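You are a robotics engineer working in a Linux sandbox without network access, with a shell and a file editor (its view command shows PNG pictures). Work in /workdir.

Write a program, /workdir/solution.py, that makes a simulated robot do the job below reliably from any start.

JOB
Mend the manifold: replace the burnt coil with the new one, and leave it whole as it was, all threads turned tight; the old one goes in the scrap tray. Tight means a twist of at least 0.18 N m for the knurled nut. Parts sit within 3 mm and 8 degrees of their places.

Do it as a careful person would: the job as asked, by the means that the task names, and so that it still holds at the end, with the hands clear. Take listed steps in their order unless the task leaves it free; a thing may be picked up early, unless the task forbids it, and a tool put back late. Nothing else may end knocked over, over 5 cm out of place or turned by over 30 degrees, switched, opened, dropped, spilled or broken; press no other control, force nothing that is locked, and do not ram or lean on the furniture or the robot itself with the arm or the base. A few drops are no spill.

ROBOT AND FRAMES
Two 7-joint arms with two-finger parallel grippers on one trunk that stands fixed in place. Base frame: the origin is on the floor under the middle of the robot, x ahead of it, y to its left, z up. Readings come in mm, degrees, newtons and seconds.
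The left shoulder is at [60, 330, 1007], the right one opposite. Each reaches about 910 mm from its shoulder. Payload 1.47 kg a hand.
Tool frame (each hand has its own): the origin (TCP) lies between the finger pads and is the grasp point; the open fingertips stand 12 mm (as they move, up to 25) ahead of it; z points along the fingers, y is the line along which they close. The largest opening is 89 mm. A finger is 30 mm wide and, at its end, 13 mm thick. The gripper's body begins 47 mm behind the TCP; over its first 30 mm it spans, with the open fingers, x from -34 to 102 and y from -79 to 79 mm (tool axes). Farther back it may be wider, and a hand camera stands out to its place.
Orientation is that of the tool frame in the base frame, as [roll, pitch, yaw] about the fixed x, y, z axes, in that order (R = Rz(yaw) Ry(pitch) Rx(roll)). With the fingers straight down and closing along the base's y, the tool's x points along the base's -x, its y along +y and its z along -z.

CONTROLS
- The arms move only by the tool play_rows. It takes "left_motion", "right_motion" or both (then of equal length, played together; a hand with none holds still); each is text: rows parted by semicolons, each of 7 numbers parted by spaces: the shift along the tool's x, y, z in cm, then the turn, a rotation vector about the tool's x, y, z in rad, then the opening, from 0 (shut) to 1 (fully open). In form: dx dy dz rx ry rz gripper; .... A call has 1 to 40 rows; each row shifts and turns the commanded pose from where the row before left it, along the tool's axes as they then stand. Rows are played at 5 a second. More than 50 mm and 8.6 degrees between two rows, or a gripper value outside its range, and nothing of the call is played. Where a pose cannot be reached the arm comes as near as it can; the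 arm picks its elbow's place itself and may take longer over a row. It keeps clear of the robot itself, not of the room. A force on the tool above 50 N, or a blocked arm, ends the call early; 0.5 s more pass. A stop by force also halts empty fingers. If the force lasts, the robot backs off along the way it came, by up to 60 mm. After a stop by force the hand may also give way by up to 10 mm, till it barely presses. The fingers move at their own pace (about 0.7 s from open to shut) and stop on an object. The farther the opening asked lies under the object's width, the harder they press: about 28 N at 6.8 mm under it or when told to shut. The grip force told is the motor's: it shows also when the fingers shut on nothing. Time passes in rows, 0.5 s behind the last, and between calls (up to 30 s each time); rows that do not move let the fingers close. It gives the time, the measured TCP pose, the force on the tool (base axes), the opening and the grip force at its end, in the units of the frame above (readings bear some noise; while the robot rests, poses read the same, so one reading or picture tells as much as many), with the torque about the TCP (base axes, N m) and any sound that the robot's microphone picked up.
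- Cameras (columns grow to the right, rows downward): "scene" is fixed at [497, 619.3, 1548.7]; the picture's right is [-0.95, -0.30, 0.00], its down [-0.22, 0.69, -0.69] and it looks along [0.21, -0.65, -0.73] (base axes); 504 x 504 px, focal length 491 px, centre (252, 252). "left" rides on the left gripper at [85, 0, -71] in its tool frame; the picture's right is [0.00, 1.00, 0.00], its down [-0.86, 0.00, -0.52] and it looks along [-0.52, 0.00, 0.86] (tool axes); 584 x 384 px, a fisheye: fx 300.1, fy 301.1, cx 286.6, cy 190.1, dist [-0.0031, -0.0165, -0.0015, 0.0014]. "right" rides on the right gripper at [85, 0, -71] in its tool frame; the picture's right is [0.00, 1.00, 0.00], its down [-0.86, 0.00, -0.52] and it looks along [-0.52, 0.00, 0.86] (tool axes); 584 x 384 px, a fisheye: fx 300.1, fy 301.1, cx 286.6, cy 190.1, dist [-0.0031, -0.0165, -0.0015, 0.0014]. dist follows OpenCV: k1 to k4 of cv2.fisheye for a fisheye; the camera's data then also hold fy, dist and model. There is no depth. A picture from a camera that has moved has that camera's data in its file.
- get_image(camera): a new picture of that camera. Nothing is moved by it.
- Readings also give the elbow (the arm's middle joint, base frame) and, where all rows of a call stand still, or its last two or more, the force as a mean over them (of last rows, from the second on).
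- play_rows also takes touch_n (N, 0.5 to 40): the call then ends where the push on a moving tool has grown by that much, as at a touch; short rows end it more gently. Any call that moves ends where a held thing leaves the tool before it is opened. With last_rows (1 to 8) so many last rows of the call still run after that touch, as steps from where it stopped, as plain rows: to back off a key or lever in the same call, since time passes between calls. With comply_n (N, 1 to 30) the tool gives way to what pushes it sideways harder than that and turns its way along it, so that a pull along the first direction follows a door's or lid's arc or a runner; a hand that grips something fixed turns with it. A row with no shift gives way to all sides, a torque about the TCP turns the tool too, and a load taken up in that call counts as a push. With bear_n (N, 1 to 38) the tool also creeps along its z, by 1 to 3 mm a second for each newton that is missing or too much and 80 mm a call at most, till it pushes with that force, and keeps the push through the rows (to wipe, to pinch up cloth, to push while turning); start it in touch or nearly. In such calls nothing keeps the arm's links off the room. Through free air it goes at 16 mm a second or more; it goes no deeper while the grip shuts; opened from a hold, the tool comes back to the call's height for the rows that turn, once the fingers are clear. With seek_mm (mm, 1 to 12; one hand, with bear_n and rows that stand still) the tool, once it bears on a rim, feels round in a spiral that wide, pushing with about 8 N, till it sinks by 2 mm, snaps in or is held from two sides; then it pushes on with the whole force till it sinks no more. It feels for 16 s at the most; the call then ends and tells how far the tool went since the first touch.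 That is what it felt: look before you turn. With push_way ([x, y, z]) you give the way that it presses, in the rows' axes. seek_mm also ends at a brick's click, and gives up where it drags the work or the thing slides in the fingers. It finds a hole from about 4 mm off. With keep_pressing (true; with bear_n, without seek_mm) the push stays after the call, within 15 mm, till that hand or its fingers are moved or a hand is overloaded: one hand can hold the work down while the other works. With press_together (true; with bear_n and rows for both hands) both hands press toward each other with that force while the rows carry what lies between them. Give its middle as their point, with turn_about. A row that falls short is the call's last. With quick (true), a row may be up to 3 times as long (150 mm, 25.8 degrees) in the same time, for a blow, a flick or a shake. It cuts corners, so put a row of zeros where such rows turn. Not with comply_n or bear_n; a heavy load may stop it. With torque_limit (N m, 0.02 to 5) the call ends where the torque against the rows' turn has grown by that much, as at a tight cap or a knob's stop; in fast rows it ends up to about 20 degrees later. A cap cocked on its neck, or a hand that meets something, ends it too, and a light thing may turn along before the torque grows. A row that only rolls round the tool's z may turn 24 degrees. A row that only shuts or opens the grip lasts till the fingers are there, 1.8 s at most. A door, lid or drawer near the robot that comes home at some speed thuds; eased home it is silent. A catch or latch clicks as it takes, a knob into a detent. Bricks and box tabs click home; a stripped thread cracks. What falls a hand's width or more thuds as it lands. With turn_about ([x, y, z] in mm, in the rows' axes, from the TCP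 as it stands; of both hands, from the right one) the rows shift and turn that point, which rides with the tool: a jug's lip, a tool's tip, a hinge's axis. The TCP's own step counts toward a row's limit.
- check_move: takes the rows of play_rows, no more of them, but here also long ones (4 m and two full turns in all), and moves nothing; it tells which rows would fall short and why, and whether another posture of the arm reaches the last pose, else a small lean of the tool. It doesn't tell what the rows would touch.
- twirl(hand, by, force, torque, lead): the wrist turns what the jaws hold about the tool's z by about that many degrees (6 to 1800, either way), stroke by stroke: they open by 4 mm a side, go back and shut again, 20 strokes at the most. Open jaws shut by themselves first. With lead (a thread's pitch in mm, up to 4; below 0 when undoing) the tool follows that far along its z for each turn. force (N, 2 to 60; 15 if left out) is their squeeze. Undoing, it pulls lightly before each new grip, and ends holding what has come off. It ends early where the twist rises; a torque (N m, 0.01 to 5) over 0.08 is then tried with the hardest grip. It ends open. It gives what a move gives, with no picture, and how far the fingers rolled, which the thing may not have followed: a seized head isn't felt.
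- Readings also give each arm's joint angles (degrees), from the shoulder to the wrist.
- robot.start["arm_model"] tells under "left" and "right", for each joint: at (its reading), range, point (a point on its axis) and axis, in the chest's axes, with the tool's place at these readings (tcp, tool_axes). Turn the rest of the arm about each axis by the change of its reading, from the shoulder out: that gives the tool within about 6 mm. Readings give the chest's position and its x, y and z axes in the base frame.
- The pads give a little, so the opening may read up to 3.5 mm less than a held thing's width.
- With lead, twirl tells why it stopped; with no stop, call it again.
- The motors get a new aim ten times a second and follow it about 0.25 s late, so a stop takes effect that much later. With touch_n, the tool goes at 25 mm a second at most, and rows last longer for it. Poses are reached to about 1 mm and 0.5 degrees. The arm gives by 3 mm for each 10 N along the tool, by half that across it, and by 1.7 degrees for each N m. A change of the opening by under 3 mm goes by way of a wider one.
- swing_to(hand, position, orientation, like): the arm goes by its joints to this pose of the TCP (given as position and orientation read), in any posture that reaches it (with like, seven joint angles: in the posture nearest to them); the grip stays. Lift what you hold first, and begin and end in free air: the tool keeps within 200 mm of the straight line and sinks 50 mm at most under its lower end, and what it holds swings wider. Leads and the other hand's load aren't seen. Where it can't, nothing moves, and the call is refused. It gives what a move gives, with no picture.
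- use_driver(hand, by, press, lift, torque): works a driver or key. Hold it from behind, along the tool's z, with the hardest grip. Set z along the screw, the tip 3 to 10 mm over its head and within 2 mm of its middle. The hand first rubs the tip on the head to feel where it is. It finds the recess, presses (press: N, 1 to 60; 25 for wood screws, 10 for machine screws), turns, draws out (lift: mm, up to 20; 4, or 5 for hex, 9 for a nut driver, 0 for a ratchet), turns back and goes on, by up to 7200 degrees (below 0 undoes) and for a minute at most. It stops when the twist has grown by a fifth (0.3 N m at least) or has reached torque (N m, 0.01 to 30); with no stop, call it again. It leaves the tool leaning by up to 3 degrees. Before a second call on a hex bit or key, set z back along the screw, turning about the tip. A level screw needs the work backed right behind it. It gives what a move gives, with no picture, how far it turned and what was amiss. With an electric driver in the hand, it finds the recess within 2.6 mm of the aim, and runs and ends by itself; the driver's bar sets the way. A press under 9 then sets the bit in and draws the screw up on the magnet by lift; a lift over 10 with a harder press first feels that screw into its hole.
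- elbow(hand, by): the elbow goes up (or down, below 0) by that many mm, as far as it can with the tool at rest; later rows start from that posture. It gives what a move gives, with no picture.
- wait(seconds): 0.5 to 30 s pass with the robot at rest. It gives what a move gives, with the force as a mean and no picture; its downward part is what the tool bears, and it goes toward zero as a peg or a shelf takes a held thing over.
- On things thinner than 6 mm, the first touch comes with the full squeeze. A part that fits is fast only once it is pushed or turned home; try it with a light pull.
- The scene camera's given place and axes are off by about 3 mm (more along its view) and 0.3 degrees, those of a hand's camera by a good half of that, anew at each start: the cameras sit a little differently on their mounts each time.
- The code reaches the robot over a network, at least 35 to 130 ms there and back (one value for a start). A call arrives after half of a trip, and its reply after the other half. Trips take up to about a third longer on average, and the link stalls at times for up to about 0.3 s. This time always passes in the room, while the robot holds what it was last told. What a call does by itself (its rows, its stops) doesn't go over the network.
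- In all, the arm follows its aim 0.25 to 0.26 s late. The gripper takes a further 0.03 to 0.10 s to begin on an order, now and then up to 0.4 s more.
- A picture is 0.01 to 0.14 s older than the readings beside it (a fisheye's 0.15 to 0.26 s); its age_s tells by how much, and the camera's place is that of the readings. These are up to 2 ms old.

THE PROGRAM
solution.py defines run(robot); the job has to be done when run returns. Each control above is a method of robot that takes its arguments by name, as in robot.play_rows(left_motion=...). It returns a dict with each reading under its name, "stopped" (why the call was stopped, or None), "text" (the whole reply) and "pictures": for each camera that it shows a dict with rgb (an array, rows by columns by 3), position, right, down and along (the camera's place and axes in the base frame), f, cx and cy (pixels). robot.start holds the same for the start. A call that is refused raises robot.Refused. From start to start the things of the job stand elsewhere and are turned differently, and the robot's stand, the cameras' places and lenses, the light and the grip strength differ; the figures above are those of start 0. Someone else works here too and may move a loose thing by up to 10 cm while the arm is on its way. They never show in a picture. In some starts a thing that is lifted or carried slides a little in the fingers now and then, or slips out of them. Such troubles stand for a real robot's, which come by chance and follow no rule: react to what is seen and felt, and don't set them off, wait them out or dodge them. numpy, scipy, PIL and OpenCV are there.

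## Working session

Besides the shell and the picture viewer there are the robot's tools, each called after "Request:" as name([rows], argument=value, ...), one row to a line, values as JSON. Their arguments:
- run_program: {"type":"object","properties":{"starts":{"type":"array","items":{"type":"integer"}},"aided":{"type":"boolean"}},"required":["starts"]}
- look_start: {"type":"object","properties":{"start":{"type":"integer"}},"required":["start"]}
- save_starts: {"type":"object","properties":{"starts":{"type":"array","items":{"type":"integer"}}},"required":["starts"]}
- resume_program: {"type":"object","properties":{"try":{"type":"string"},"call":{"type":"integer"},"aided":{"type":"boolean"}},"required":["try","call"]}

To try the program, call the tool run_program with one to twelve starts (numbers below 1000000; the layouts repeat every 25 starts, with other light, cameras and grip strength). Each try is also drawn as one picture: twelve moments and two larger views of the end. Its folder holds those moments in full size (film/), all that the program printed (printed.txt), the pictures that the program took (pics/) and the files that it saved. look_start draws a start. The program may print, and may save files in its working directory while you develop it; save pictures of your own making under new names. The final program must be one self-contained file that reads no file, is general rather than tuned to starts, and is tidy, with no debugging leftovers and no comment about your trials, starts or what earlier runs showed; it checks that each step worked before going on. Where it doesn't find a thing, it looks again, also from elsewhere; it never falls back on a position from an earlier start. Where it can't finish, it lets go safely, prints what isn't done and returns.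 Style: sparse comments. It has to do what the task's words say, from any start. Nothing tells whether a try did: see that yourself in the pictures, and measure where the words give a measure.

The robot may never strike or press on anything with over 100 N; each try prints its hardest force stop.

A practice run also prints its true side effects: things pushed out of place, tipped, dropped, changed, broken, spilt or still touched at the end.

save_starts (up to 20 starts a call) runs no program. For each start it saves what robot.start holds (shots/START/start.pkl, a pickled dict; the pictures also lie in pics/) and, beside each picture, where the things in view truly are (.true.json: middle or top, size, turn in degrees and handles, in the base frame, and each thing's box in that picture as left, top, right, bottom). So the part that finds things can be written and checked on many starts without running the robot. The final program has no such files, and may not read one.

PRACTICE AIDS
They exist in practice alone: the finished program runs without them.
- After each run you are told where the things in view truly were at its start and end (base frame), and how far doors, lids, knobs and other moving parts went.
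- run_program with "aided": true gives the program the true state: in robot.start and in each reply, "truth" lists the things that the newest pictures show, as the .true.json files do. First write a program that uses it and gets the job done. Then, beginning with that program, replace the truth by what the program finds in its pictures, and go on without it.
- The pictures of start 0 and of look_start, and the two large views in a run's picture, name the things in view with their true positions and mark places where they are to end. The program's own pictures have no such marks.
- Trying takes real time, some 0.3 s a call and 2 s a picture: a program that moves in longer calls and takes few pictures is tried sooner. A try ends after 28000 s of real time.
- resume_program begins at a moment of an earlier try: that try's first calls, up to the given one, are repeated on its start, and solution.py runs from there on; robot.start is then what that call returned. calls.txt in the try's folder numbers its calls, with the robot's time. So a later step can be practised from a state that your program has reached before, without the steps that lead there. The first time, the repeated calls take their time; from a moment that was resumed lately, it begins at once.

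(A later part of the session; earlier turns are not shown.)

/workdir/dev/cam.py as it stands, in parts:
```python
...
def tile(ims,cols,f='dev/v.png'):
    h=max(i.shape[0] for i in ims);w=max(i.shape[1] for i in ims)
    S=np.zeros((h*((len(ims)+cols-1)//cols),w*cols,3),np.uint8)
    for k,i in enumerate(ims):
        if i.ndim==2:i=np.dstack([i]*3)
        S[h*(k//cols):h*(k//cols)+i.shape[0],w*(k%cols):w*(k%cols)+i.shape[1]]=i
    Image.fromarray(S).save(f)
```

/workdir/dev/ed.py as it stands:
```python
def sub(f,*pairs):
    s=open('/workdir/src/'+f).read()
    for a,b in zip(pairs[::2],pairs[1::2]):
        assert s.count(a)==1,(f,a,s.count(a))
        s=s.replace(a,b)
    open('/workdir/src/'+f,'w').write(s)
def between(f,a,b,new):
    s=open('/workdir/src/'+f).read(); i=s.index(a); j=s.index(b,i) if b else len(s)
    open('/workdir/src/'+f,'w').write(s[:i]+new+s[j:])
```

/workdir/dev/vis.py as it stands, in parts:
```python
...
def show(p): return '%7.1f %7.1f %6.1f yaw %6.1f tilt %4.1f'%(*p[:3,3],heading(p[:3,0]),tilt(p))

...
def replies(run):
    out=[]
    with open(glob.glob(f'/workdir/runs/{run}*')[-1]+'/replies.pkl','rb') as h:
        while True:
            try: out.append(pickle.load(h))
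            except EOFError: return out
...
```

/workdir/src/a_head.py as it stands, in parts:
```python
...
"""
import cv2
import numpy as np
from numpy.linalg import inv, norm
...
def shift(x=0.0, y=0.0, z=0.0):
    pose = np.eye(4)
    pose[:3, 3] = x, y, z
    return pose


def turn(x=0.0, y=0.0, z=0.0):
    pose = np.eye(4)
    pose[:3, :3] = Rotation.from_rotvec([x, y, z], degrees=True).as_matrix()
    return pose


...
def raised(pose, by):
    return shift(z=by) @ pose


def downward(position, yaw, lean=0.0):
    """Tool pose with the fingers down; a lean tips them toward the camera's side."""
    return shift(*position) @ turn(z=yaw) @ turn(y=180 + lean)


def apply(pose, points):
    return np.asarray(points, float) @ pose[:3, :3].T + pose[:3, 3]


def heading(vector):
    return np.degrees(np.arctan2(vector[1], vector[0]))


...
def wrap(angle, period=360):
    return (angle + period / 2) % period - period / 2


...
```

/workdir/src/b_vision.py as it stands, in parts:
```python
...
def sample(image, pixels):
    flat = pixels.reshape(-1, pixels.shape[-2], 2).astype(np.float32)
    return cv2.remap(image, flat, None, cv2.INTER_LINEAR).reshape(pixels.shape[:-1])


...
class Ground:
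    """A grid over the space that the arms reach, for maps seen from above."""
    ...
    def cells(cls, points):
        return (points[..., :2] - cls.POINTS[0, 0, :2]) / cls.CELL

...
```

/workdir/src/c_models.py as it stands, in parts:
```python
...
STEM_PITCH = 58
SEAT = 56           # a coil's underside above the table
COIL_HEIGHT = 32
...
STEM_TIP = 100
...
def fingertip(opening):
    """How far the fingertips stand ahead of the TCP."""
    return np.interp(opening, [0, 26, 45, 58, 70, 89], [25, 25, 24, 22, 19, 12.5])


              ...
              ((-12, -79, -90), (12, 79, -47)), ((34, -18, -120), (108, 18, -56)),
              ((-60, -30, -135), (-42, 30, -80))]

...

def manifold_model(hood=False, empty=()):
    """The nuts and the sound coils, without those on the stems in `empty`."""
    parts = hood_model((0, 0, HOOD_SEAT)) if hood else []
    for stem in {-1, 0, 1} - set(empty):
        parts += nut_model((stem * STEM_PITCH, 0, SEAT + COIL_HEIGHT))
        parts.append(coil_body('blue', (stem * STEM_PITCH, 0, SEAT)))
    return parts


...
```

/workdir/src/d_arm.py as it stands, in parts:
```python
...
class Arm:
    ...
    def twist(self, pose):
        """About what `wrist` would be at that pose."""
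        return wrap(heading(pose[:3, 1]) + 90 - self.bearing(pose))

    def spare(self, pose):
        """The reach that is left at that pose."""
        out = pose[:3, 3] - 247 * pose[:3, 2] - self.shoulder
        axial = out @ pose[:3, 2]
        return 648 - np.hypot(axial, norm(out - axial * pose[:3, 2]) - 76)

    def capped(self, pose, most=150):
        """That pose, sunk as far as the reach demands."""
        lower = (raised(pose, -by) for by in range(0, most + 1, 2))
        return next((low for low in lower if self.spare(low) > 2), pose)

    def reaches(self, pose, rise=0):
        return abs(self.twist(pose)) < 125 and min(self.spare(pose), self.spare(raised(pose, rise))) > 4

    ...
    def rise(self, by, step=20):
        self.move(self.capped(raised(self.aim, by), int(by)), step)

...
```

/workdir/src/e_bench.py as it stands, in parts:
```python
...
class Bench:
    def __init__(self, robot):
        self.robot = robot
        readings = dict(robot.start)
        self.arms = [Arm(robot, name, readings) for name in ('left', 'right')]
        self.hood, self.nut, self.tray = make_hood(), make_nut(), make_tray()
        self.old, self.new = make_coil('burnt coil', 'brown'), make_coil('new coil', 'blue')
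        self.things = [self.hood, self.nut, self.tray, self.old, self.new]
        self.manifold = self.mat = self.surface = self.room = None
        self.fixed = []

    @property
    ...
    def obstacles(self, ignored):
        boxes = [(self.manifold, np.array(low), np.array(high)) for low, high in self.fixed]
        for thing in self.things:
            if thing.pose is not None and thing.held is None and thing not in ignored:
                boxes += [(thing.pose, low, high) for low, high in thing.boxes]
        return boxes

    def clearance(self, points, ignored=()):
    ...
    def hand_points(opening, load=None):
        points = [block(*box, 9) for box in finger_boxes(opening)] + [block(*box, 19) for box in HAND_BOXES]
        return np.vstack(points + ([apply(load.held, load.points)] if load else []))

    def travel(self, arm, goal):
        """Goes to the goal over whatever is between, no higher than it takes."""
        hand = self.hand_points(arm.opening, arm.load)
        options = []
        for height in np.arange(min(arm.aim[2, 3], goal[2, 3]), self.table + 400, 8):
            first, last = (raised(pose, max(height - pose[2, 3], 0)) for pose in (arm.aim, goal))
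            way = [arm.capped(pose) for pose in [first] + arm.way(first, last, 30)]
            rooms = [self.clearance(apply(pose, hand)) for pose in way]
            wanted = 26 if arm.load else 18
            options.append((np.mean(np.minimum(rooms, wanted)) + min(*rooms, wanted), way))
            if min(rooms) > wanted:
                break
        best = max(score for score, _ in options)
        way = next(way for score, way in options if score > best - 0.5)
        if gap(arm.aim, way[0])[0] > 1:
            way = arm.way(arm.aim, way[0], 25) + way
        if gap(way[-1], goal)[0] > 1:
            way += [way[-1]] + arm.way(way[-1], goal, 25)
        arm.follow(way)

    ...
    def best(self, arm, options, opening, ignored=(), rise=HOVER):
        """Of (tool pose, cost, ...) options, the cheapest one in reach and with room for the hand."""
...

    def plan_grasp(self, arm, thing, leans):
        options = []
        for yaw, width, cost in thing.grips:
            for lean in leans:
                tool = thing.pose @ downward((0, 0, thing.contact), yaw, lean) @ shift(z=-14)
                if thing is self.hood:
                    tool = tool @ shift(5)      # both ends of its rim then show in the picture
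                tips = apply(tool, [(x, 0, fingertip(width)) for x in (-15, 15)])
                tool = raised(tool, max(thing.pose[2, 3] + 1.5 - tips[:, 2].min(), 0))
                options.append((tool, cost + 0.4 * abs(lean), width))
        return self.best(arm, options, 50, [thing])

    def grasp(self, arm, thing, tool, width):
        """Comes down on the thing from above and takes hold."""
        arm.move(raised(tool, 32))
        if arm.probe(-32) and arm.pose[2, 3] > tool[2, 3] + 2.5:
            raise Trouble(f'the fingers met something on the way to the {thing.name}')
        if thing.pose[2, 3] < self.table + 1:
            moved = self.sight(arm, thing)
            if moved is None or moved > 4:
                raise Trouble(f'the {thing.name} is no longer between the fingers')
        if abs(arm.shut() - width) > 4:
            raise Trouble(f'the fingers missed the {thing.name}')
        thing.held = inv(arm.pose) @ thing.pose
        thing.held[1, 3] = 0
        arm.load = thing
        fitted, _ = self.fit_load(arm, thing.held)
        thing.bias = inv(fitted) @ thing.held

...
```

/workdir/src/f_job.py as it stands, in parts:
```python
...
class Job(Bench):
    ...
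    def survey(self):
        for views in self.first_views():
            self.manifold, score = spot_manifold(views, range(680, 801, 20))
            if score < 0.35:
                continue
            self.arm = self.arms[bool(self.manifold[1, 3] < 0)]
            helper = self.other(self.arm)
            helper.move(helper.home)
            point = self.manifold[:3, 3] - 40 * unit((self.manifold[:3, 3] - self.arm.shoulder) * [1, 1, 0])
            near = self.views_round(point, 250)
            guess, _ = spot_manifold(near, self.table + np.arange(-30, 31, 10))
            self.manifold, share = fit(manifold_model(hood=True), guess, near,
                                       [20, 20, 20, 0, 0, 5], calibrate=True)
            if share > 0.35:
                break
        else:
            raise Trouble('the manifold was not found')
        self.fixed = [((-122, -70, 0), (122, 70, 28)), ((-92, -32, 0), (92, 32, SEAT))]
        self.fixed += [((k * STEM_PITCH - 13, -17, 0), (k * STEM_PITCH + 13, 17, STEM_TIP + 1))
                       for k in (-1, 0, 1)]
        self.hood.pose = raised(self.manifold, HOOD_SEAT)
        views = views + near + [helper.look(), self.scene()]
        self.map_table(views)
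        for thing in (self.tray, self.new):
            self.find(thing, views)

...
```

```bash
cd /workdir && cat > dev/tmp2.py <<'E'
from ed import *
between('d_arm.py','    def capped(','    def reaches','''    def capped(self, pose, lowest):
        """That pose, sunk as far as the reach demands but not under that height."""
        while self.spare(pose) < 2 and pose[2, 3] >= lowest + 1:
            pose = raised(pose, -min(max(2 - self.spare(pose), 1), pose[2, 3] - lowest))
        return pose

''')
sub('d_arm.py',"self.capped(raised(self.aim, by), int(by))","self.capped(raised(self.aim, by), self.aim[2, 3])")
sub('e_bench.py',"""        options = []
        for height in np.arange(min(arm.aim[2, 3], goal[2, 3]), self.table + 400, 8):""","""        lowest, options = min(arm.aim[2, 3], goal[2, 3]), []
        for height in np.arange(lowest, max(self.table + 330, lowest + 1), 8):""",
"arm.capped(pose)","arm.capped(pose, lowest)")
E
dev/py dev/tmp2.py; cat >> dev/tmp.py <<'E'
    for lean in (10,15,20,25,30,40):
      for yaw in (90,270,0,180):
        tool=j.new.pose@downward((0,0,24),yaw,lean)@shift(z=-14)
        if abs(a.twist(tool))<125: print(lean,yaw,'%.0f %.0f %.0f %.0f'%(a.twist(tool),a.spare(tool),a.spare(raised(tool,70)),j.clearance(apply(tool,j.hand_points(50)),[j.new])), sample(j.room,Ground.cells(apply(tool,[[0,0,0],[108,0,-56]]))[None]))
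    im=np.dstack([j.mat*255,j.surface*255,np.clip(j.room+128,0,255)]).astype(np.uint8); tile([cv2.resize(im,None,fx=2,fy=2)],1)
E
dev/py dev/tmp.py
```

```text
[(878, 102), (899, 99), (921, 99), (942, 99), (963, 99), (985, 99), (985, 99), (985, 99), (985, 99), (985, 81), (985, 55), (985, 34), (985, 27), (985, 27), (985, 27), (985, 27), (985, 27), (985, 27), (967, 18), (967, 18), (966, 17)]
0.678729772567749
[(878, 102), (899, 99), (921, 99), (942, 99), (963, 99), (985, 99), (985, 99), (985, 99), (985, 99), (985, 81), (985, 55), (985, 34), (985, 27), (985, 27), (985, 27), (985, 27), (985, 27), (985, 27), (959, 15), (959, 15), (966, 17)]
0.6723837852478027
10 270 29 -17 -21 10 [[104.69   9.  ]]
10 0 120 -79 -84 2 [[101.88 116.  ]]
10 180 -65 -36 -41 -2 [[102.69  88.57]]
15 270 30 1 -2 5 [[105.88  16.5 ]]
15 0 122 -91 -96 2 [[101.73 115.15]]
15 180 -67 -28 -31 -2 [[102.84  89.9 ]]
20 270 31 18 16 -0 [[107.11  24.62]]
20 0 123 -103 -107 3 [[101.45 113.93]]
20 180 -69 -20 -23 -2 [[103.12  91.43]]
25 270 32 34 34 -1 [[108.19  33.74]]
25 0 124 -115 -119 3 [[101.27 113.16]]
25 180 -70 -13 -15 -2 [[103.3   92.13]]
30 270 33 48 49 -3 [[109.27  43.56]]
30 180 -72 -7 -7 -2 [[103.47  93.81]]
40 270 35 71 76 -6 [[111.29  64.41]]
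40 180 -74 3 5 -3 [[103.86  96.67]]
```

```bash
cd /workdir && cat > dev/tmp2.py <<'E'
from ed import *
sub('c_models.py',"((-60, -30, -135), (-42, 30, -80))]","((-57, -25, -128), (-42, 25, -82))]",
"def manifold_model(",'''def manifold_boxes():
    """The foot with its ports, the body, the coils and the nuts."""
    boxes = [((-122, -70, 0), (122, 70, 28)), ((-92, -32, 0), (92, 32, SEAT))]
    for x in (-STEM_PITCH, 0, STEM_PITCH):
        boxes += [((x - 13, -17, 0), (x + 13, 17, SEAT + COIL_HEIGHT)),
                  ((x - 13, -13, 0), (x + 13, 13, STEM_TIP + 1))]
    return np.array(boxes, float)


def manifold_model(''')
sub('f_job.py',"""        self.fixed = [((-122, -70, 0), (122, 70, 28)), ((-92, -32, 0), (92, 32, SEAT))]
        self.fixed += [((k * STEM_PITCH - 13, -17, 0), (k * STEM_PITCH + 13, 17, STEM_TIP + 1))
                       for k in (-1, 0, 1)]
""","")
sub('e_bench.py',"        self.fixed = []\n","        self.fixed = manifold_boxes()\n",
"[(self.manifold, np.array(low), np.array(high)) for low, high in self.fixed]","[(self.manifold, low, high) for low, high in self.fixed]",
"""        thing.held = inv(arm.pose) @ thing.pose
        thing.held[1, 3] = 0
""","""        skew = 0 if thing.round else wrap(heading(arm.pose[:3, 1]) - heading(thing.pose[:3, 0]), 90)
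        thing.held = inv(arm.pose) @ thing.pose @ turn(z=skew)
        thing.held[1, 3] = 0
""")
between('e_bench.py','    def plan_grasp(','    def grasp(','''    def plan_grasp(self, arm, thing, leans):
        """A plain grasp if there is room for one, else one that is askew or off the middle."""
        plain = [(5 if thing is self.hood else 0, 0, 0)]
        awkward = [] if thing.square else itertools.product((0, 7), (0, 4), (0, -14, 14, -28, 28))
        plans = []
        for variants in (plain, awkward):
            options = []
            for (ahead, higher, skew), (yaw, width, cost), lean in itertools.product(variants, thing.grips, leans):
                tool = thing.pose @ downward((0, 0, thing.contact + higher), yaw + skew, lean) @ shift(ahead, 0, -14)
                tips = apply(tool, [(x, 0, fingertip(width)) for x in (-15, 15)])
                tool = raised(tool, max(thing.pose[2, 3] + 1.5 - tips[:, 2].min(), 0))
                options.append((tool, cost + 0.4 * abs(lean) + ahead + higher + 0.3 * abs(skew), width))
            plan = self.best(arm, options, 50, [thing])
            plans += [plan] * bool(plan)
            if plan and self.clearance(apply(plan[0], self.hand_points(50)), [thing]) > 6:
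                break
        return plans[-1] if plans else None

''')
sub('a_head.py',"import cv2\n","import itertools\n\nimport cv2\n")
E
dev/py dev/tmp2.py; sed -i '/j.fixed = /d' dev/off.py; cp dev/off.py dev/tmp.py; cat >> dev/tmp.py <<'E'
    t=time.time(); p=j.plan_grasp(a,j.new,range(0,41,5)); print(show(p[0]),p[1:],j.clearance(apply(p[0],j.hand_points(50)),[j.new]),time.time()-t)
E
dev/py dev/tmp.py | tail -8; dev/build
```

```text
1.6060240268707275
[(878, 102), (899, 99), (921, 99), (942, 99), (963, 99), (985, 99), (985, 99), (985, 99), (985, 99), (985, 82), (985, 56), (985, 34), (985, 27), (985, 27), (985, 27), (985, 27), (985, 27), (985, 27), (959, 19), (959, 19), (966, 21)]
1.6663877964019775
15   831.4   240.6  777.5 yaw    7.0 tilt 165.0 (10.2, 26) 14.676961543434317
20   830.5   239.3  777.2 yaw   21.0 tilt 160.0 (8.0, 26) 8.223505697994403
25   829.5   238.9  780.7 yaw   21.0 tilt 155.0 (14.0, 26) 5.718556917990686
30   834.1   240.7  783.6 yaw   21.0 tilt 150.0 (23.0, 26) 4.005717613779843
  830.5   239.3  777.2 yaw   21.0 tilt 160.0 (8.0, 26) 8.223505697994403 0.03198432922363281
1436 solution.py
```

Request:
run_program(starts=[0,2,3,5,9,16,17,4,32,36,47,49], aided=true)

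```text
start 0: the program ran to its end; ended at 404 s after 243 calls; force stops 0; side effects: none; picture: runs/017_start0/film.png
truly, at the start (base frame, mm): coil middle [725.0, 208.0, 812.0], turned -90.0 degrees; new coil middle [578.0, 136.0, 756.0], turned -35.0 degrees; coil middle [725.0, 92.0, 812.0], turned -90.0 degrees; clear hood middle [725.0, 150.0, 819.0], turned -90.0 degrees; knurled nut middle [725.0, 208.0, 834.0], turned -90.0 degrees; knurled nut middle [725.0, 150.0, 834.0], turned -90.0 degrees; knurled nut middle [725.0, 92.0, 834.0], turned -90.0 degrees; burnt coil middle [725.0, 150.0, 812.0], turned -90.0 degrees; scrap tray top [603.0, -95.0, 744.0], turned -91.0 degrees; scrap tray middle [603.0, -95.0, 757.0], turned -91.0 degrees
truly, at the end (base frame, mm): coil middle [725.0, 208.0, 812.0], turned -90.0 degrees; new coil middle [725.0, 150.0, 812.0], turned -92.0 degrees; coil middle [725.0, 92.0, 812.0], turned -90.0 degrees; clear hood middle [726.0, 150.0, 819.0], turned -90.0 degrees; knurled nut middle [725.0, 208.0, 834.0], turned -90.0 degrees; knurled nut middle [725.0, 150.0, 834.0], turned -165.0 degrees; knurled nut middle [725.0, 92.0, 834.0], turned -90.0 degrees; burnt coil middle [605.0, -100.0, 760.0], turned -106.0 degrees; scrap tray top [603.0, -95.0, 744.0], turned -91.0 degrees
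The manifold is mended.
calls 243 time 404 cpu 40

start 2: the program ran to its end; ended at 358 s after 231 calls; force stops 0; side effects: none; picture: runs/017_start2/film.png
truly, at the start (base frame, mm): coil middle [725.0, 208.0, 812.0], turned -90.0 degrees; new coil middle [733.0, 338.0, 756.0], turned 124.0 degrees; coil middle [725.0, 92.0, 812.0], turned -90.0 degrees; clear hood middle [725.0, 150.0, 819.0], turned -90.0 degrees; knurled nut middle [725.0, 208.0, 834.0], turned -90.0 degrees; knurled nut middle [725.0, 150.0, 834.0], turned -90.0 degrees; knurled nut middle [725.0, 92.0, 834.0], turned -90.0 degrees; burnt coil middle [725.0, 150.0, 812.0], turned -90.0 degrees; scrap tray top [719.0, -103.0, 744.0], turned -66.0 degrees; scrap tray middle [719.0, -103.0, 757.0], turned -66.0 degrees
truly, at the end (base frame, mm): coil middle [725.0, 208.0, 812.0], turned -90.0 degrees; new coil middle [725.0, 150.0, 812.0], turned 89.0 degrees; coil middle [725.0, 92.0, 812.0], turned -90.0 degrees; clear hood middle [688.0, 554.0, 795.0], turned -90.0 degrees; knurled nut middle [725.0, 208.0, 834.0], turned -90.0 degrees; knurled nut middle [633.0, 357.0, 746.0], turned 118.0 degrees; knurled nut middle [725.0, 92.0, 834.0], turned -90.0 degrees; burnt coil middle [718.0, -105.0, 760.0], turned 114.0 degrees; scrap tray top [719.0, -103.0, 744.0], turned -66.0 degrees
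203 318s TROUBLE the nut was not found at rest
211 328s TROUBLE the nut is no longer between the fingers
228 350s TROUBLE the nut is no longer between the fingers
Stopped: the nut is no longer between the fingers. Not done: start the nut; tighten the nut; put the hood back.
calls 231 time 358 cpu 46

start 3: the program ran to its end; ended at 195 s after 87 calls; force stops 0; side effects: none; picture: runs/017_start3/film.png
truly, at the start (base frame, mm): coil middle [675.0, 308.0, 812.0], turned -90.0 degrees; new coil middle [748.0, 466.0, 756.0], turned 102.0 degrees; coil middle [675.0, 192.0, 812.0], turned -90.0 degrees; clear hood middle [675.0, 250.0, 819.0], turned -90.0 degrees; knurled nut middle [675.0, 308.0, 834.0], turned -90.0 degrees; knurled nut middle [675.0, 250.0, 834.0], turned -90.0 degrees; knurled nut middle [675.0, 192.0, 834.0], turned -90.0 degrees; burnt coil middle [675.0, 250.0, 812.0], turned -90.0 degrees; scrap tray top [711.0, 17.0, 744.0], turned -60.0 degrees; scrap tray middle [711.0, 17.0, 757.0], turned -60.0 degrees
truly, at the end (base frame, mm): coil middle [675.0, 308.0, 812.0], turned -90.0 degrees; new coil middle [748.0, 466.0, 756.0], turned 102.0 degrees; coil middle [675.0, 192.0, 812.0], turned -90.0 degrees; clear hood middle [675.0, 249.0, 819.0], turned -90.0 degrees; knurled nut middle [675.0, 308.0, 834.0], turned -90.0 degrees; knurled nut middle [675.0, 250.0, 834.0], turned -90.0 degrees; knurled nut middle [675.0, 192.0, 834.0], turned -90.0 degrees; burnt coil middle [675.0, 250.0, 812.0], turned -90.0 degrees; scrap tray top [711.0, 17.0, 744.0], turned -60.0 degrees
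26 41s TROUBLE the hood slipped out of the fingers
58 112s TROUBLE the hood is nowhere to be seen
86 188s TROUBLE the hood is nowhere to be seen
Stopped: the hood is nowhere to be seen. Not done: take the hood off; tell the burnt coil; undo the nut; put the burnt coil in the tray; fit the new coil; start the nut; tighten the nut; put the hood back.
calls 87 time 195 cpu 87

start 5: the program ran to its end; ended at 242 s after 150 calls; force stops 0; side effects: none; picture: runs/017_start5/film.png
truly, at the start (base frame, mm): coil middle [675.0, 108.0, 812.0], turned -90.0 degrees; new coil middle [542.0, 93.0, 756.0], turned 98.0 degrees; coil middle [675.0, -8.0, 812.0], turned -90.0 degrees; clear hood middle [675.0, 50.0, 819.0], turned -90.0 degrees; knurled nut middle [675.0, 108.0, 834.0], turned -90.0 degrees; knurled nut middle [675.0, 50.0, 834.0], turned -90.0 degrees; knurled nut middle [675.0, -8.0, 834.0], turned -90.0 degrees; burnt coil middle [675.0, 50.0, 812.0], turned -90.0 degrees; scrap tray top [685.0, -224.0, 744.0], turned -120.0 degrees; scrap tray middle [685.0, -224.0, 757.0], turned -120.0 degrees
truly, at the end (base frame, mm): coil middle [675.0, 108.0, 812.0], turned -90.0 degrees; new coil middle [542.0, 93.0, 756.0], turned 98.0 degrees; coil middle [675.0, -8.0, 812.0], turned -90.0 degrees; clear hood middle [676.0, 376.0, 795.0], turned -90.0 degrees; knurled nut middle [675.0, 108.0, 834.0], turned -90.0 degrees; knurled nut middle [553.0, 235.0, 746.0], turned 90.0 degrees; knurled nut middle [675.0, -8.0, 834.0], turned -90.0 degrees; burnt coil middle [605.0, -101.0, 756.0], turned -126.0 degrees; scrap tray top [685.0, -224.0, 744.0], turned -120.0 degrees; scrap tray middle [685.0, -224.0, 757.0], turned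 -120.0 degrees; leaflet middle [967.0, 93.0, 873.0], turned -92.0 degrees
139 224s TROUBLE the burnt coil slipped out of the fingers
143 232s TROUBLE the left arm was held up: out of reach
147 236s TROUBLE the left arm was held up: out of reach
Stopped: the left arm was held up: out of reach. Not done: put the burnt coil in the tray; fit the new coil; start the nut; tighten the nut; put the hood back.
150 242s TROUBLE the left arm was held up: out of reach
The hands may not be clear: the left arm was held up: out of reach.
calls 150 time 242 cpu 29

start 9: the program ran to its end; ended at 184 s after 111 calls; force stops 0; side effects: none; picture: runs/017_start9/film.png
truly, at the start (base frame, mm): coil middle [675.0, 158.0, 812.0], turned -90.0 degrees; new coil middle [537.0, 117.0, 756.0], turned -23.0 degrees; coil middle [675.0, 42.0, 812.0], turned -90.0 degrees; clear hood middle [675.0, 100.0, 819.0], turned -90.0 degrees; knurled nut middle [675.0, 158.0, 834.0], turned -90.0 degrees; knurled nut middle [675.0, 100.0, 834.0], turned -90.0 degrees; knurled nut middle [675.0, 42.0, 834.0], turned -90.0 degrees; burnt coil middle [675.0, 100.0, 812.0], turned -90.0 degrees; scrap tray top [585.0, -195.0, 744.0], turned -67.0 degrees; scrap tray middle [585.0, -195.0, 757.0], turned -67.0 degrees
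truly, at the end (base frame, mm): coil middle [675.0, 158.0, 812.0], turned -90.0 degrees; new coil middle [537.0, 117.0, 756.0], turned -23.0 degrees; coil middle [675.0, 42.0, 812.0], turned -90.0 degrees; clear hood middle [632.0, 456.0, 795.0], turned -90.0 degrees; knurled nut middle [675.0, 158.0, 834.0], turned -90.0 degrees; knurled nut middle [559.0, 272.0, 746.0], turned 40.0 degrees; knurled nut middle [675.0, 42.0, 834.0], turned -90.0 degrees; burnt coil middle [675.0, 100.0, 812.0], turned -90.0 degrees; scrap tray top [585.0, -195.0, 744.0], turned -67.0 degrees
98 161s TROUBLE the nut slipped out of the fingers
103 169s TROUBLE the fingers met something on the way to the nut
108 176s TROUBLE the fingers met something on the way to the nut
Stopped: the fingers met something on the way to the nut. Not done: undo the nut; put the burnt coil in the tray; fit the new coil; start the nut; tighten the nut; put the hood back.
calls 111 time 184 cpu 17

start 16: the program ran to its end; ended at 394 s after 242 calls; force stops 0; side effects: none; picture: runs/017_start16/film.png
truly, at the start (base frame, mm): coil middle [725.0, 308.0, 812.0], turned -90.0 degrees; new coil middle [835.0, 241.0, 756.0], turned -69.0 degrees; coil middle [725.0, 192.0, 812.0], turned -90.0 degrees; clear hood middle [725.0, 250.0, 819.0], turned -90.0 degrees; knurled nut middle [725.0, 308.0, 834.0], turned -90.0 degrees; knurled nut middle [725.0, 250.0, 834.0], turned -90.0 degrees; knurled nut middle [725.0, 192.0, 834.0], turned -90.0 degrees; burnt coil middle [725.0, 250.0, 812.0], turned -90.0 degrees; scrap tray top [604.0, 310.0, 744.0], turned -78.0 degrees; scrap tray middle [604.0, 310.0, 757.0], turned -78.0 degrees
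truly, at the end (base frame, mm): coil middle [725.0, 308.0, 812.0], turned -90.0 degrees; new coil middle [726.0, 250.0, 812.0], turned -93.0 degrees; coil middle [725.0, 192.0, 812.0], turned -90.0 degrees; clear hood middle [725.0, 249.0, 819.0], turned -90.0 degrees; knurled nut middle [725.0, 308.0, 834.0], turned -90.0 degrees; knurled nut middle [725.0, 250.0, 834.0], turned -164.0 degrees; knurled nut middle [725.0, 192.0, 834.0], turned -90.0 degrees; burnt coil middle [603.0, 314.0, 760.0], turned -63.0 degrees; scrap tray top [604.0, 310.0, 744.0], turned -78.0 degrees; scrap tray middle [604.0, 310.0, 757.0], turned -78.0 degrees
The manifold is mended.
calls 242 time 394 cpu 39

start 17: the program ran to its end; ended at 207 s after 87 calls; force stops 0; side effects: none; picture: runs/017_start17/film.png
truly, at the start (base frame, mm): coil middle [675.0, 208.0, 812.0], turned -90.0 degrees; new coil middle [520.0, 314.0, 756.0], turned 3.0 degrees; coil middle [675.0, 92.0, 812.0], turned -90.0 degrees; clear hood middle [675.0, 150.0, 819.0], turned -90.0 degrees; knurled nut middle [675.0, 208.0, 834.0], turned -90.0 degrees; knurled nut middle [675.0, 150.0, 834.0], turned -90.0 degrees; knurled nut middle [675.0, 92.0, 834.0], turned -90.0 degrees; burnt coil middle [675.0, 150.0, 812.0], turned -90.0 degrees; scrap tray top [778.0, -130.0, 744.0], turned -85.0 degrees
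truly, at the end (base frame, mm): coil middle [675.0, 208.0, 812.0], turned -90.0 degrees; new coil middle [520.0, 314.0, 756.0], turned 3.0 degrees; coil middle [675.0, 92.0, 812.0], turned -90.0 degrees; clear hood middle [675.0, 149.0, 819.0], turned -90.0 degrees; knurled nut middle [675.0, 208.0, 834.0], turned -90.0 degrees; knurled nut middle [675.0, 150.0, 834.0], turned -90.0 degrees; knurled nut middle [675.0, 92.0, 834.0], turned -90.0 degrees; burnt coil middle [675.0, 150.0, 812.0], turned -90.0 degrees; scrap tray top [778.0, -130.0, 744.0], turned -85.0 degrees
26 41s TROUBLE the hood slipped out of the fingers
58 117s TROUBLE the hood is nowhere to be seen
86 197s TROUBLE the hood is nowhere to be seen
Stopped: the hood is nowhere to be seen. Not done: take the hood off; tell the burnt coil; undo the nut; put the burnt coil in the tray; fit the new coil; start the nut; tighten the nut; put the hood back.
calls 87 time 207 cpu 97

start 4: the program ran to its end; ended at 307 s after 180 calls; force stops 0; side effects: none; picture: runs/017_start4/film.png
truly, at the start (base frame, mm): coil middle [675.0, 108.0, 812.0], turned -90.0 degrees; new coil middle [577.0, -2.0, 756.0], turned 166.0 degrees; coil middle [675.0, -8.0, 812.0], turned -90.0 degrees; clear hood middle [675.0, 50.0, 819.0], turned -90.0 degrees; knurled nut middle [675.0, 108.0, 834.0], turned -90.0 degrees; knurled nut middle [675.0, 50.0, 834.0], turned -90.0 degrees; knurled nut middle [675.0, -8.0, 834.0], turned -90.0 degrees; burnt coil middle [675.0, 50.0, 812.0], turned -90.0 degrees; scrap tray top [721.0, -255.0, 744.0], turned -73.0 degrees; scrap tray middle [721.0, -255.0, 757.0], turned -73.0 degrees
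truly, at the end (base frame, mm): coil middle [675.0, 108.0, 812.0], turned -90.0 degrees; new coil middle [578.0, -3.0, 756.0], turned 168.0 degrees; coil middle [675.0, -8.0, 812.0], turned -90.0 degrees; clear hood middle [677.0, 375.0, 795.0], turned -90.0 degrees; knurled nut middle [675.0, 108.0, 834.0], turned -90.0 degrees; knurled nut middle [548.0, 237.0, 746.0], turned 71.0 degrees; knurled nut middle [675.0, -8.0, 834.0], turned -90.0 degrees; burnt coil middle [717.0, -253.0, 760.0], turned 105.0 degrees; scrap tray top [721.0, -255.0, 744.0], turned -73.0 degrees
155 258s TROUBLE the fingers missed the new coil
166 279s TROUBLE the fingers missed the new coil
177 300s TROUBLE the fingers missed the new coil
Stopped: the fingers missed the new coil. Not done: fit the new coil; start the nut; tighten the nut; put the hood back.
calls 180 time 307 cpu 56

start 32: the program ran to its end; ended at 444 s after 263 calls; force stops 0; side effects: none; picture: runs/017_start32/film.png
truly, at the start (base frame, mm): coil middle [675.0, 158.0, 812.0], turned -90.0 degrees; new coil middle [699.0, 398.0, 756.0], turned -61.0 degrees; coil middle [675.0, 42.0, 812.0], turned -90.0 degrees; clear hood middle [675.0, 100.0, 819.0], turned -90.0 degrees; knurled nut middle [675.0, 158.0, 834.0], turned -90.0 degrees; knurled nut middle [675.0, 100.0, 834.0], turned -90.0 degrees; knurled nut middle [675.0, 42.0, 834.0], turned -90.0 degrees; burnt coil middle [675.0, 100.0, 812.0], turned -90.0 degrees; scrap tray top [692.0, -147.0, 744.0], turned -109.0 degrees; scrap tray middle [692.0, -147.0, 757.0], turned -109.0 degrees
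truly, at the end (base frame, mm): coil middle [675.0, 158.0, 812.0], turned -90.0 degrees; new coil middle [675.0, 100.0, 812.0], turned -93.0 degrees; coil middle [675.0, 42.0, 812.0], turned -90.0 degrees; clear hood middle [676.0, 100.0, 819.0], turned -90.0 degrees; knurled nut middle [675.0, 158.0, 834.0], turned -90.0 degrees; knurled nut middle [675.0, 100.0, 834.0], turned 154.0 degrees; knurled nut middle [675.0, 42.0, 834.0], turned -90.0 degrees; burnt coil middle [693.0, -147.0, 760.0], turned 72.0 degrees; scrap tray top [692.0, -147.0, 744.0], turned -109.0 degrees
The manifold is mended.
calls 263 time 444 cpu 47

start 36: the program ran to its end; ended at 208 s after 90 calls; force stops 0; side effects: vb hood on the floor; picture: runs/017_start36/film.png
truly, at the start (base frame, mm): coil middle [675.0, 108.0, 812.0], turned -90.0 degrees; new coil middle [568.0, 240.0, 756.0], turned 71.0 degrees; coil middle [675.0, -8.0, 812.0], turned -90.0 degrees; clear hood middle [675.0, 50.0, 819.0], turned -90.0 degrees; knurled nut middle [675.0, 108.0, 834.0], turned -90.0 degrees; knurled nut middle [675.0, 50.0, 834.0], turned -90.0 degrees; knurled nut middle [675.0, -8.0, 834.0], turned -90.0 degrees; burnt coil middle [675.0, 50.0, 812.0], turned -90.0 degrees; scrap tray top [593.0, -175.0, 744.0], turned -122.0 degrees; scrap tray middle [593.0, -175.0, 757.0], turned -122.0 degrees
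truly, at the end (base frame, mm): coil middle [675.0, 108.0, 812.0], turned -90.0 degrees; new coil middle [568.0, 240.0, 756.0], turned 71.0 degrees; coil middle [675.0, -8.0, 812.0], turned -90.0 degrees; clear hood middle [99.0, -292.0, 47.0], turned 6.0 degrees; knurled nut middle [675.0, 108.0, 834.0], turned -90.0 degrees; knurled nut middle [675.0, 50.0, 834.0], turned -90.0 degrees; knurled nut middle [675.0, -8.0, 834.0], turned -90.0 degrees; burnt coil middle [675.0, 50.0, 812.0], turned -90.0 degrees; scrap tray top [593.0, -175.0, 744.0], turned -122.0 degrees
29 46s TROUBLE the hood slipped out of the fingers
61 124s TROUBLE the hood is nowhere to be seen
89 201s TROUBLE the hood is nowhere to be seen
Stopped: the hood is nowhere to be seen. Not done: take the hood off; tell the burnt coil; undo the nut; put the burnt coil in the tray; fit the new coil; start the nut; tighten the nut; put the hood back.
calls 90 time 208 cpu 94

start 47: the program ran to its end; ended at 387 s after 241 calls; force stops 0; side effects: none; picture: runs/017_start47/film.png
truly, at the start (base frame, mm): coil middle [725.0, 258.0, 812.0], turned -90.0 degrees; new coil middle [574.0, 475.0, 756.0], turned -161.0 degrees; coil middle [725.0, 142.0, 812.0], turned -90.0 degrees; clear hood middle [725.0, 200.0, 819.0], turned -90.0 degrees; knurled nut middle [725.0, 258.0, 834.0], turned -90.0 degrees; knurled nut middle [725.0, 200.0, 834.0], turned -90.0 degrees; knurled nut middle [725.0, 142.0, 834.0], turned -90.0 degrees; burnt coil middle [725.0, 200.0, 812.0], turned -90.0 degrees; scrap tray top [637.0, -69.0, 744.0], turned -102.0 degrees; scrap tray middle [637.0, -69.0, 757.0], turned -102.0 degrees
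truly, at the end (base frame, mm): coil middle [725.0, 258.0, 812.0], turned -90.0 degrees; new coil middle [725.0, 200.0, 812.0], turned 87.0 degrees; coil middle [725.0, 142.0, 812.0], turned -90.0 degrees; clear hood middle [725.0, 200.0, 819.0], turned -90.0 degrees; knurled nut middle [725.0, 258.0, 834.0], turned -90.0 degrees; knurled nut middle [725.0, 200.0, 834.0], turned -152.0 degrees; knurled nut middle [725.0, 142.0, 834.0], turned -90.0 degrees; burnt coil middle [636.0, -71.0, 760.0], turned -103.0 degrees; scrap tray top [637.0, -69.0, 744.0], turned -102.0 degrees
The manifold is mended.
calls 241 time 387 cpu 43

start 49: the program ran to its end; ended at 411 s after 264 calls; force stops 0; side effects: none; picture: runs/017_start49/film.png
truly, at the start (base frame, mm): coil middle [675.0, 108.0, 812.0], turned -90.0 degrees; new coil middle [547.0, -4.0, 756.0], turned -78.0 degrees; coil middle [675.0, -8.0, 812.0], turned -90.0 degrees; clear hood middle [675.0, 50.0, 819.0], turned -90.0 degrees; knurled nut middle [675.0, 108.0, 834.0], turned -90.0 degrees; knurled nut middle [675.0, 50.0, 834.0], turned -90.0 degrees; knurled nut middle [675.0, -8.0, 834.0], turned -90.0 degrees; burnt coil middle [675.0, 50.0, 812.0], turned -90.0 degrees; scrap tray top [664.0, -166.0, 744.0], turned -89.0 degrees; scrap tray middle [664.0, -166.0, 757.0], turned -89.0 degrees
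truly, at the end (base frame, mm): coil middle [675.0, 108.0, 812.0], turned -90.0 degrees; new coil middle [675.0, 50.0, 812.0], turned -90.0 degrees; coil middle [675.0, -8.0, 812.0], turned -90.0 degrees; clear hood middle [675.0, 49.0, 819.0], turned -90.0 degrees; knurled nut middle [675.0, 108.0, 834.0], turned -90.0 degrees; knurled nut middle [675.0, 50.0, 834.0], turned -59.0 degrees; knurled nut middle [675.0, -8.0, 834.0], turned -90.0 degrees; burnt coil middle [660.0, -164.0, 760.0], turned -121.0 degrees; scrap tray top [664.0, -166.0, 744.0], turned -89.0 degrees
The manifold is mended.
calls 264 time 410 cpu 39
```

```bash
cd /workdir && for x in "3 23 27" "17 23 27" "36 23 30" "5 136 144" "9 93 99"; do set -- $x; echo S$1; W=260 dev/lg 017_start$1 $2 $3 all | grep -v -e ' fit ' -e make_safe; done; dev/py - <<'E'
from vis import *
for s,n in [(3,26),(36,29),(5,139),(9,98)]:
    rs=replies(f'017_start{s}'); print(s,[l for l in rs[n][2]['text'].split('\n') if not l.startswith(('left_','right_','chest'))],[k for k in rs[n][2] if not k.startswith(('left_','right_','chest'))])
E
```

```text
S3
 23 37.0 > l 1 [674.9,55.6,880.0] j7 99.6 F [-0.15,-0.05,0.07] tz -0.01 w 18.3 27.8 
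 24 37.7 > l 1 [674.9,55.6,880.0] j7 99.6 F [-0.14,-0.31,-0.1] tz 0.04 w 18.3 28.2 
 26 40.9 > l 7 [674.8,55.3,961.7] j7 102.6 F [-0.1,0.5,-2.2] tz 0.0 w 18.3 27.6 
 27 41.7 > l 1 [674.8,55.3,961.9] j7 102.5 F [0.04,0.05,-2.57] tz -0.03 w 18.3 28.3 
S17
 23 36.9 > l 1 [674.2,154.4,881.1] j7 84.0 F [0.2,0.01,0.34] tz -0.02 w 17.9 28.1 
 24 37.7 > l 1 [674.2,154.4,881.1] j7 84.0 F [-0.03,-0.19,0.36] tz 0.01 w 17.9 27.9 
 26 41.3 > l 7 [675.0,154.6,954.0] j7 86.9 F [-0.5,-0.1,1.6] tz 0.02 w 0.2 22.7 @7 the held thing left the tool 
 26 41.3 TROUBLE the hood slipped out of the fingers
 26 41.3 lift_hood
 26 41.3 fetch left hood
 26 41.3 pick left hood .
 27 42.7 > l 1 [674.7,154.6,952.8] j7 86.8 F [-0.22,-0.01,-0.33] tz 0.02 w 50.4 0.1 
S36
 23 37.0 > l 1 [674.9,55.6,880.0] j7 99.6 F [-0.15,-0.05,0.07] tz -0.01 w 18.3 27.8 
 24 37.7 > l 1 [674.9,55.6,880.0] j7 99.6 F [-0.14,-0.31,-0.1] tz 0.04 w 18.3 28.2 
 26 40.9 > l 7 [674.8,55.3,961.7] j7 102.6 F [-0.1,0.5,-2.2] tz 0.0 w 18.3 27.6 
 27 41.7 > l 1 [674.8,55.3,961.9] j7 102.5 F [0.04,0.05,-2.57] tz -0.03 w 18.3 28.3 
 28 41.7 = check_hold 1.01 hood held (4.9 0.6 -116.1 y-0.2 t0.1) ERR [0.43 0.55 0.26] yaw -0.4 tilt 0.1/0
 28 41.7 park left
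 28 41.7 set_down left (723.3 408.8 855.8 y89.8 t179.9) 739.62
 29 46.5 > l 19 [690.3,171.2,983.2] j7 91.3 F [-0.2,2.6,0.0] tz -0.02 w 0.0 22.6 @8 the held thing left the tool [heard: thud,thud]
 29 46.5 TROUBLE the hood slipped out of the fingers
 29 46.5 lift_hood
 29 46.5 fetch left hood
 29 46.5 pick left hood .
 30 47.7 > l 1 [689.7,165.2,983.3] j7 91.3 F [-0.14,-0.21,0.0] tz -0.02 w 49.5 0.1 
S5
 136 216.2 > r 1 [537.1,2.5,776.1] j7 -131.7 F [0.01,-0.08,0.67] tz 0.0 w 26.4 27.9 
 137 217.0 > r 1 [537.2,2.5,776.1] j7 -131.7 F [-0.11,0.23,0.53] tz -0.04 w 26.4 27.5 
 138 217.0 plan_drop right (-0.3 0.0 36.5 y90.0 t179.9) 15
 138 217.0 = plan_drop ((684.1 -224.6 780.1 y131.9 t179.9) 0.00) 
 139 223.9 > r 13 [665.9,-200.3,862.5] j7 -137.1 F [-0.5,-1.2,0.1] tz -0.03 w 0.0 22.8 @13 the held thing left the tool 
 139 223.9 TROUBLE the burnt coil slipped out of the fingers
 140 225.1 > r 1 [665.2,-196.3,862.3] j7 -137.0 F [0.23,0.1,0.03] tz -0.02 w 39.9 0.1 
 141 226.2 > r 3 [665.3,-196.9,907.8] j7 -135.4 F [-0.2,-0.5,0.0] tz 0.01 w 39.9 0.0 
 141 226.2 scrap_coil
 141 226.2 pull_coil
 142 227.0 > l 1 [348.6,419.6,1101.0] j7 -85.3 F [-0.06,0.24,0.01] tz 0.01 w 42.6 0.1 
 143 232.1 > l 26 [602.0,-74.9,945.1] j7 -33.3 F [-9.9,7.0,0.8] tz -0.37 w 42.6 0.0 [left hand out of reach,approached as far as the arm can: row 22 (row 22: the arm would meet the other arm; short by 39.0 mm and 2.0 degrees)]
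 143 232.1 TROUBLE the left arm was held up: out of reach
 144 233.0 > r 1 [666.5,-203.1,907.1] j7 -135.5 F [7.85,-6.4,-1.36] tz -0.32 w 49.8 0.1 
S9
 93 152.6 > l 13 [675.2,100.0,861.6] j7 147.7 F [-0.3,0.1,0.0] tz -0.02 w 25.8 27.8 
 94 153.6 > l 2 {touch_n: 4} [675.1,100.0,866.4] j7 147.7 F [0.1,0.5,-0.5] tz -0.01 w 25.8 27.5 
 95 154.5 > l 2 [674.6,100.3,883.9] j7 148.2 F [0.0,-0.7,-1.4] tz 0.01 w 25.8 27.6 
 96 155.3 > l 1 [674.5,100.2,883.5] j7 148.2 F [0.01,0.12,-0.1] tz 0.02 w 25.8 28.0 
 97 155.3 = check_hold 0 nut held (-0.1 -0.2 -25.9 y-60.3 t0.4) ERR [ 0.47 -0.94 -0.85] yaw 0.0 tilt 0.1/0
 97 155.3 park left
 97 155.3 set_down left (548.1 288.0 765.4 y105.6 t179.6) 739.53
 98 160.8 > l 15 [547.7,287.1,837.2] j7 81.8 F [0.2,-1.3,-1.5] tz 0.03 w 0.0 22.5 @15 the held thing left the tool [heard: thud]
 98 160.8 TROUBLE the nut slipped out of the fingers
 99 161.9 > l 1 [547.6,288.1,838.3] j7 81.9 F [0.25,0.15,0.01] tz -0.02 w 40.1 0.0 
3 ['time: 41.1', "left joints allow a turn about the tool's z of: [120.0, -240.0]", 'stopped in row 7 (left hand): the held thing left the tool; the commanded pose is now the measured one'] ['stopped', 'text', 'time', "left joints allow a turn about the tool's z of", 'stopped in row 7 (left hand)', 'truth', 'pictures']
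36 ['time: 46.5', "left joints allow a turn about the tool's z of: [280.0, -90.0]", 'heard: thud, thud', 'stopped in row 8 (left hand): the held thing left the tool; the commanded pose is now the measured one'] ['stopped', 'text', 'time', "left joints allow a turn about the tool's z of", 'heard', 'stopped in row 8 (left hand)', 'truth', 'pictures']
5 ['time: 223.9', "right joints allow a turn about the tool's z of: [330.0, -50.0]", 'stopped in row 13 (right hand): the held thing left the tool; the commanded pose is now the measured one'] ['stopped', 'text', 'time', "right joints allow a turn about the tool's z of", 'stopped in row 13 (right hand)', 'truth', 'pictures']
9 ['time: 160.8', "left joints allow a turn about the tool's z of: [280.0, -110.0]", 'heard: thud', 'stopped in row 15 (left hand): the held thing left the tool; the commanded pose is now the measured one'] ['stopped', 'text', 'time', "left joints allow a turn about the tool's z of", 'heard', 'stopped in row 15 (left hand)', 'truth', 'pictures']
```

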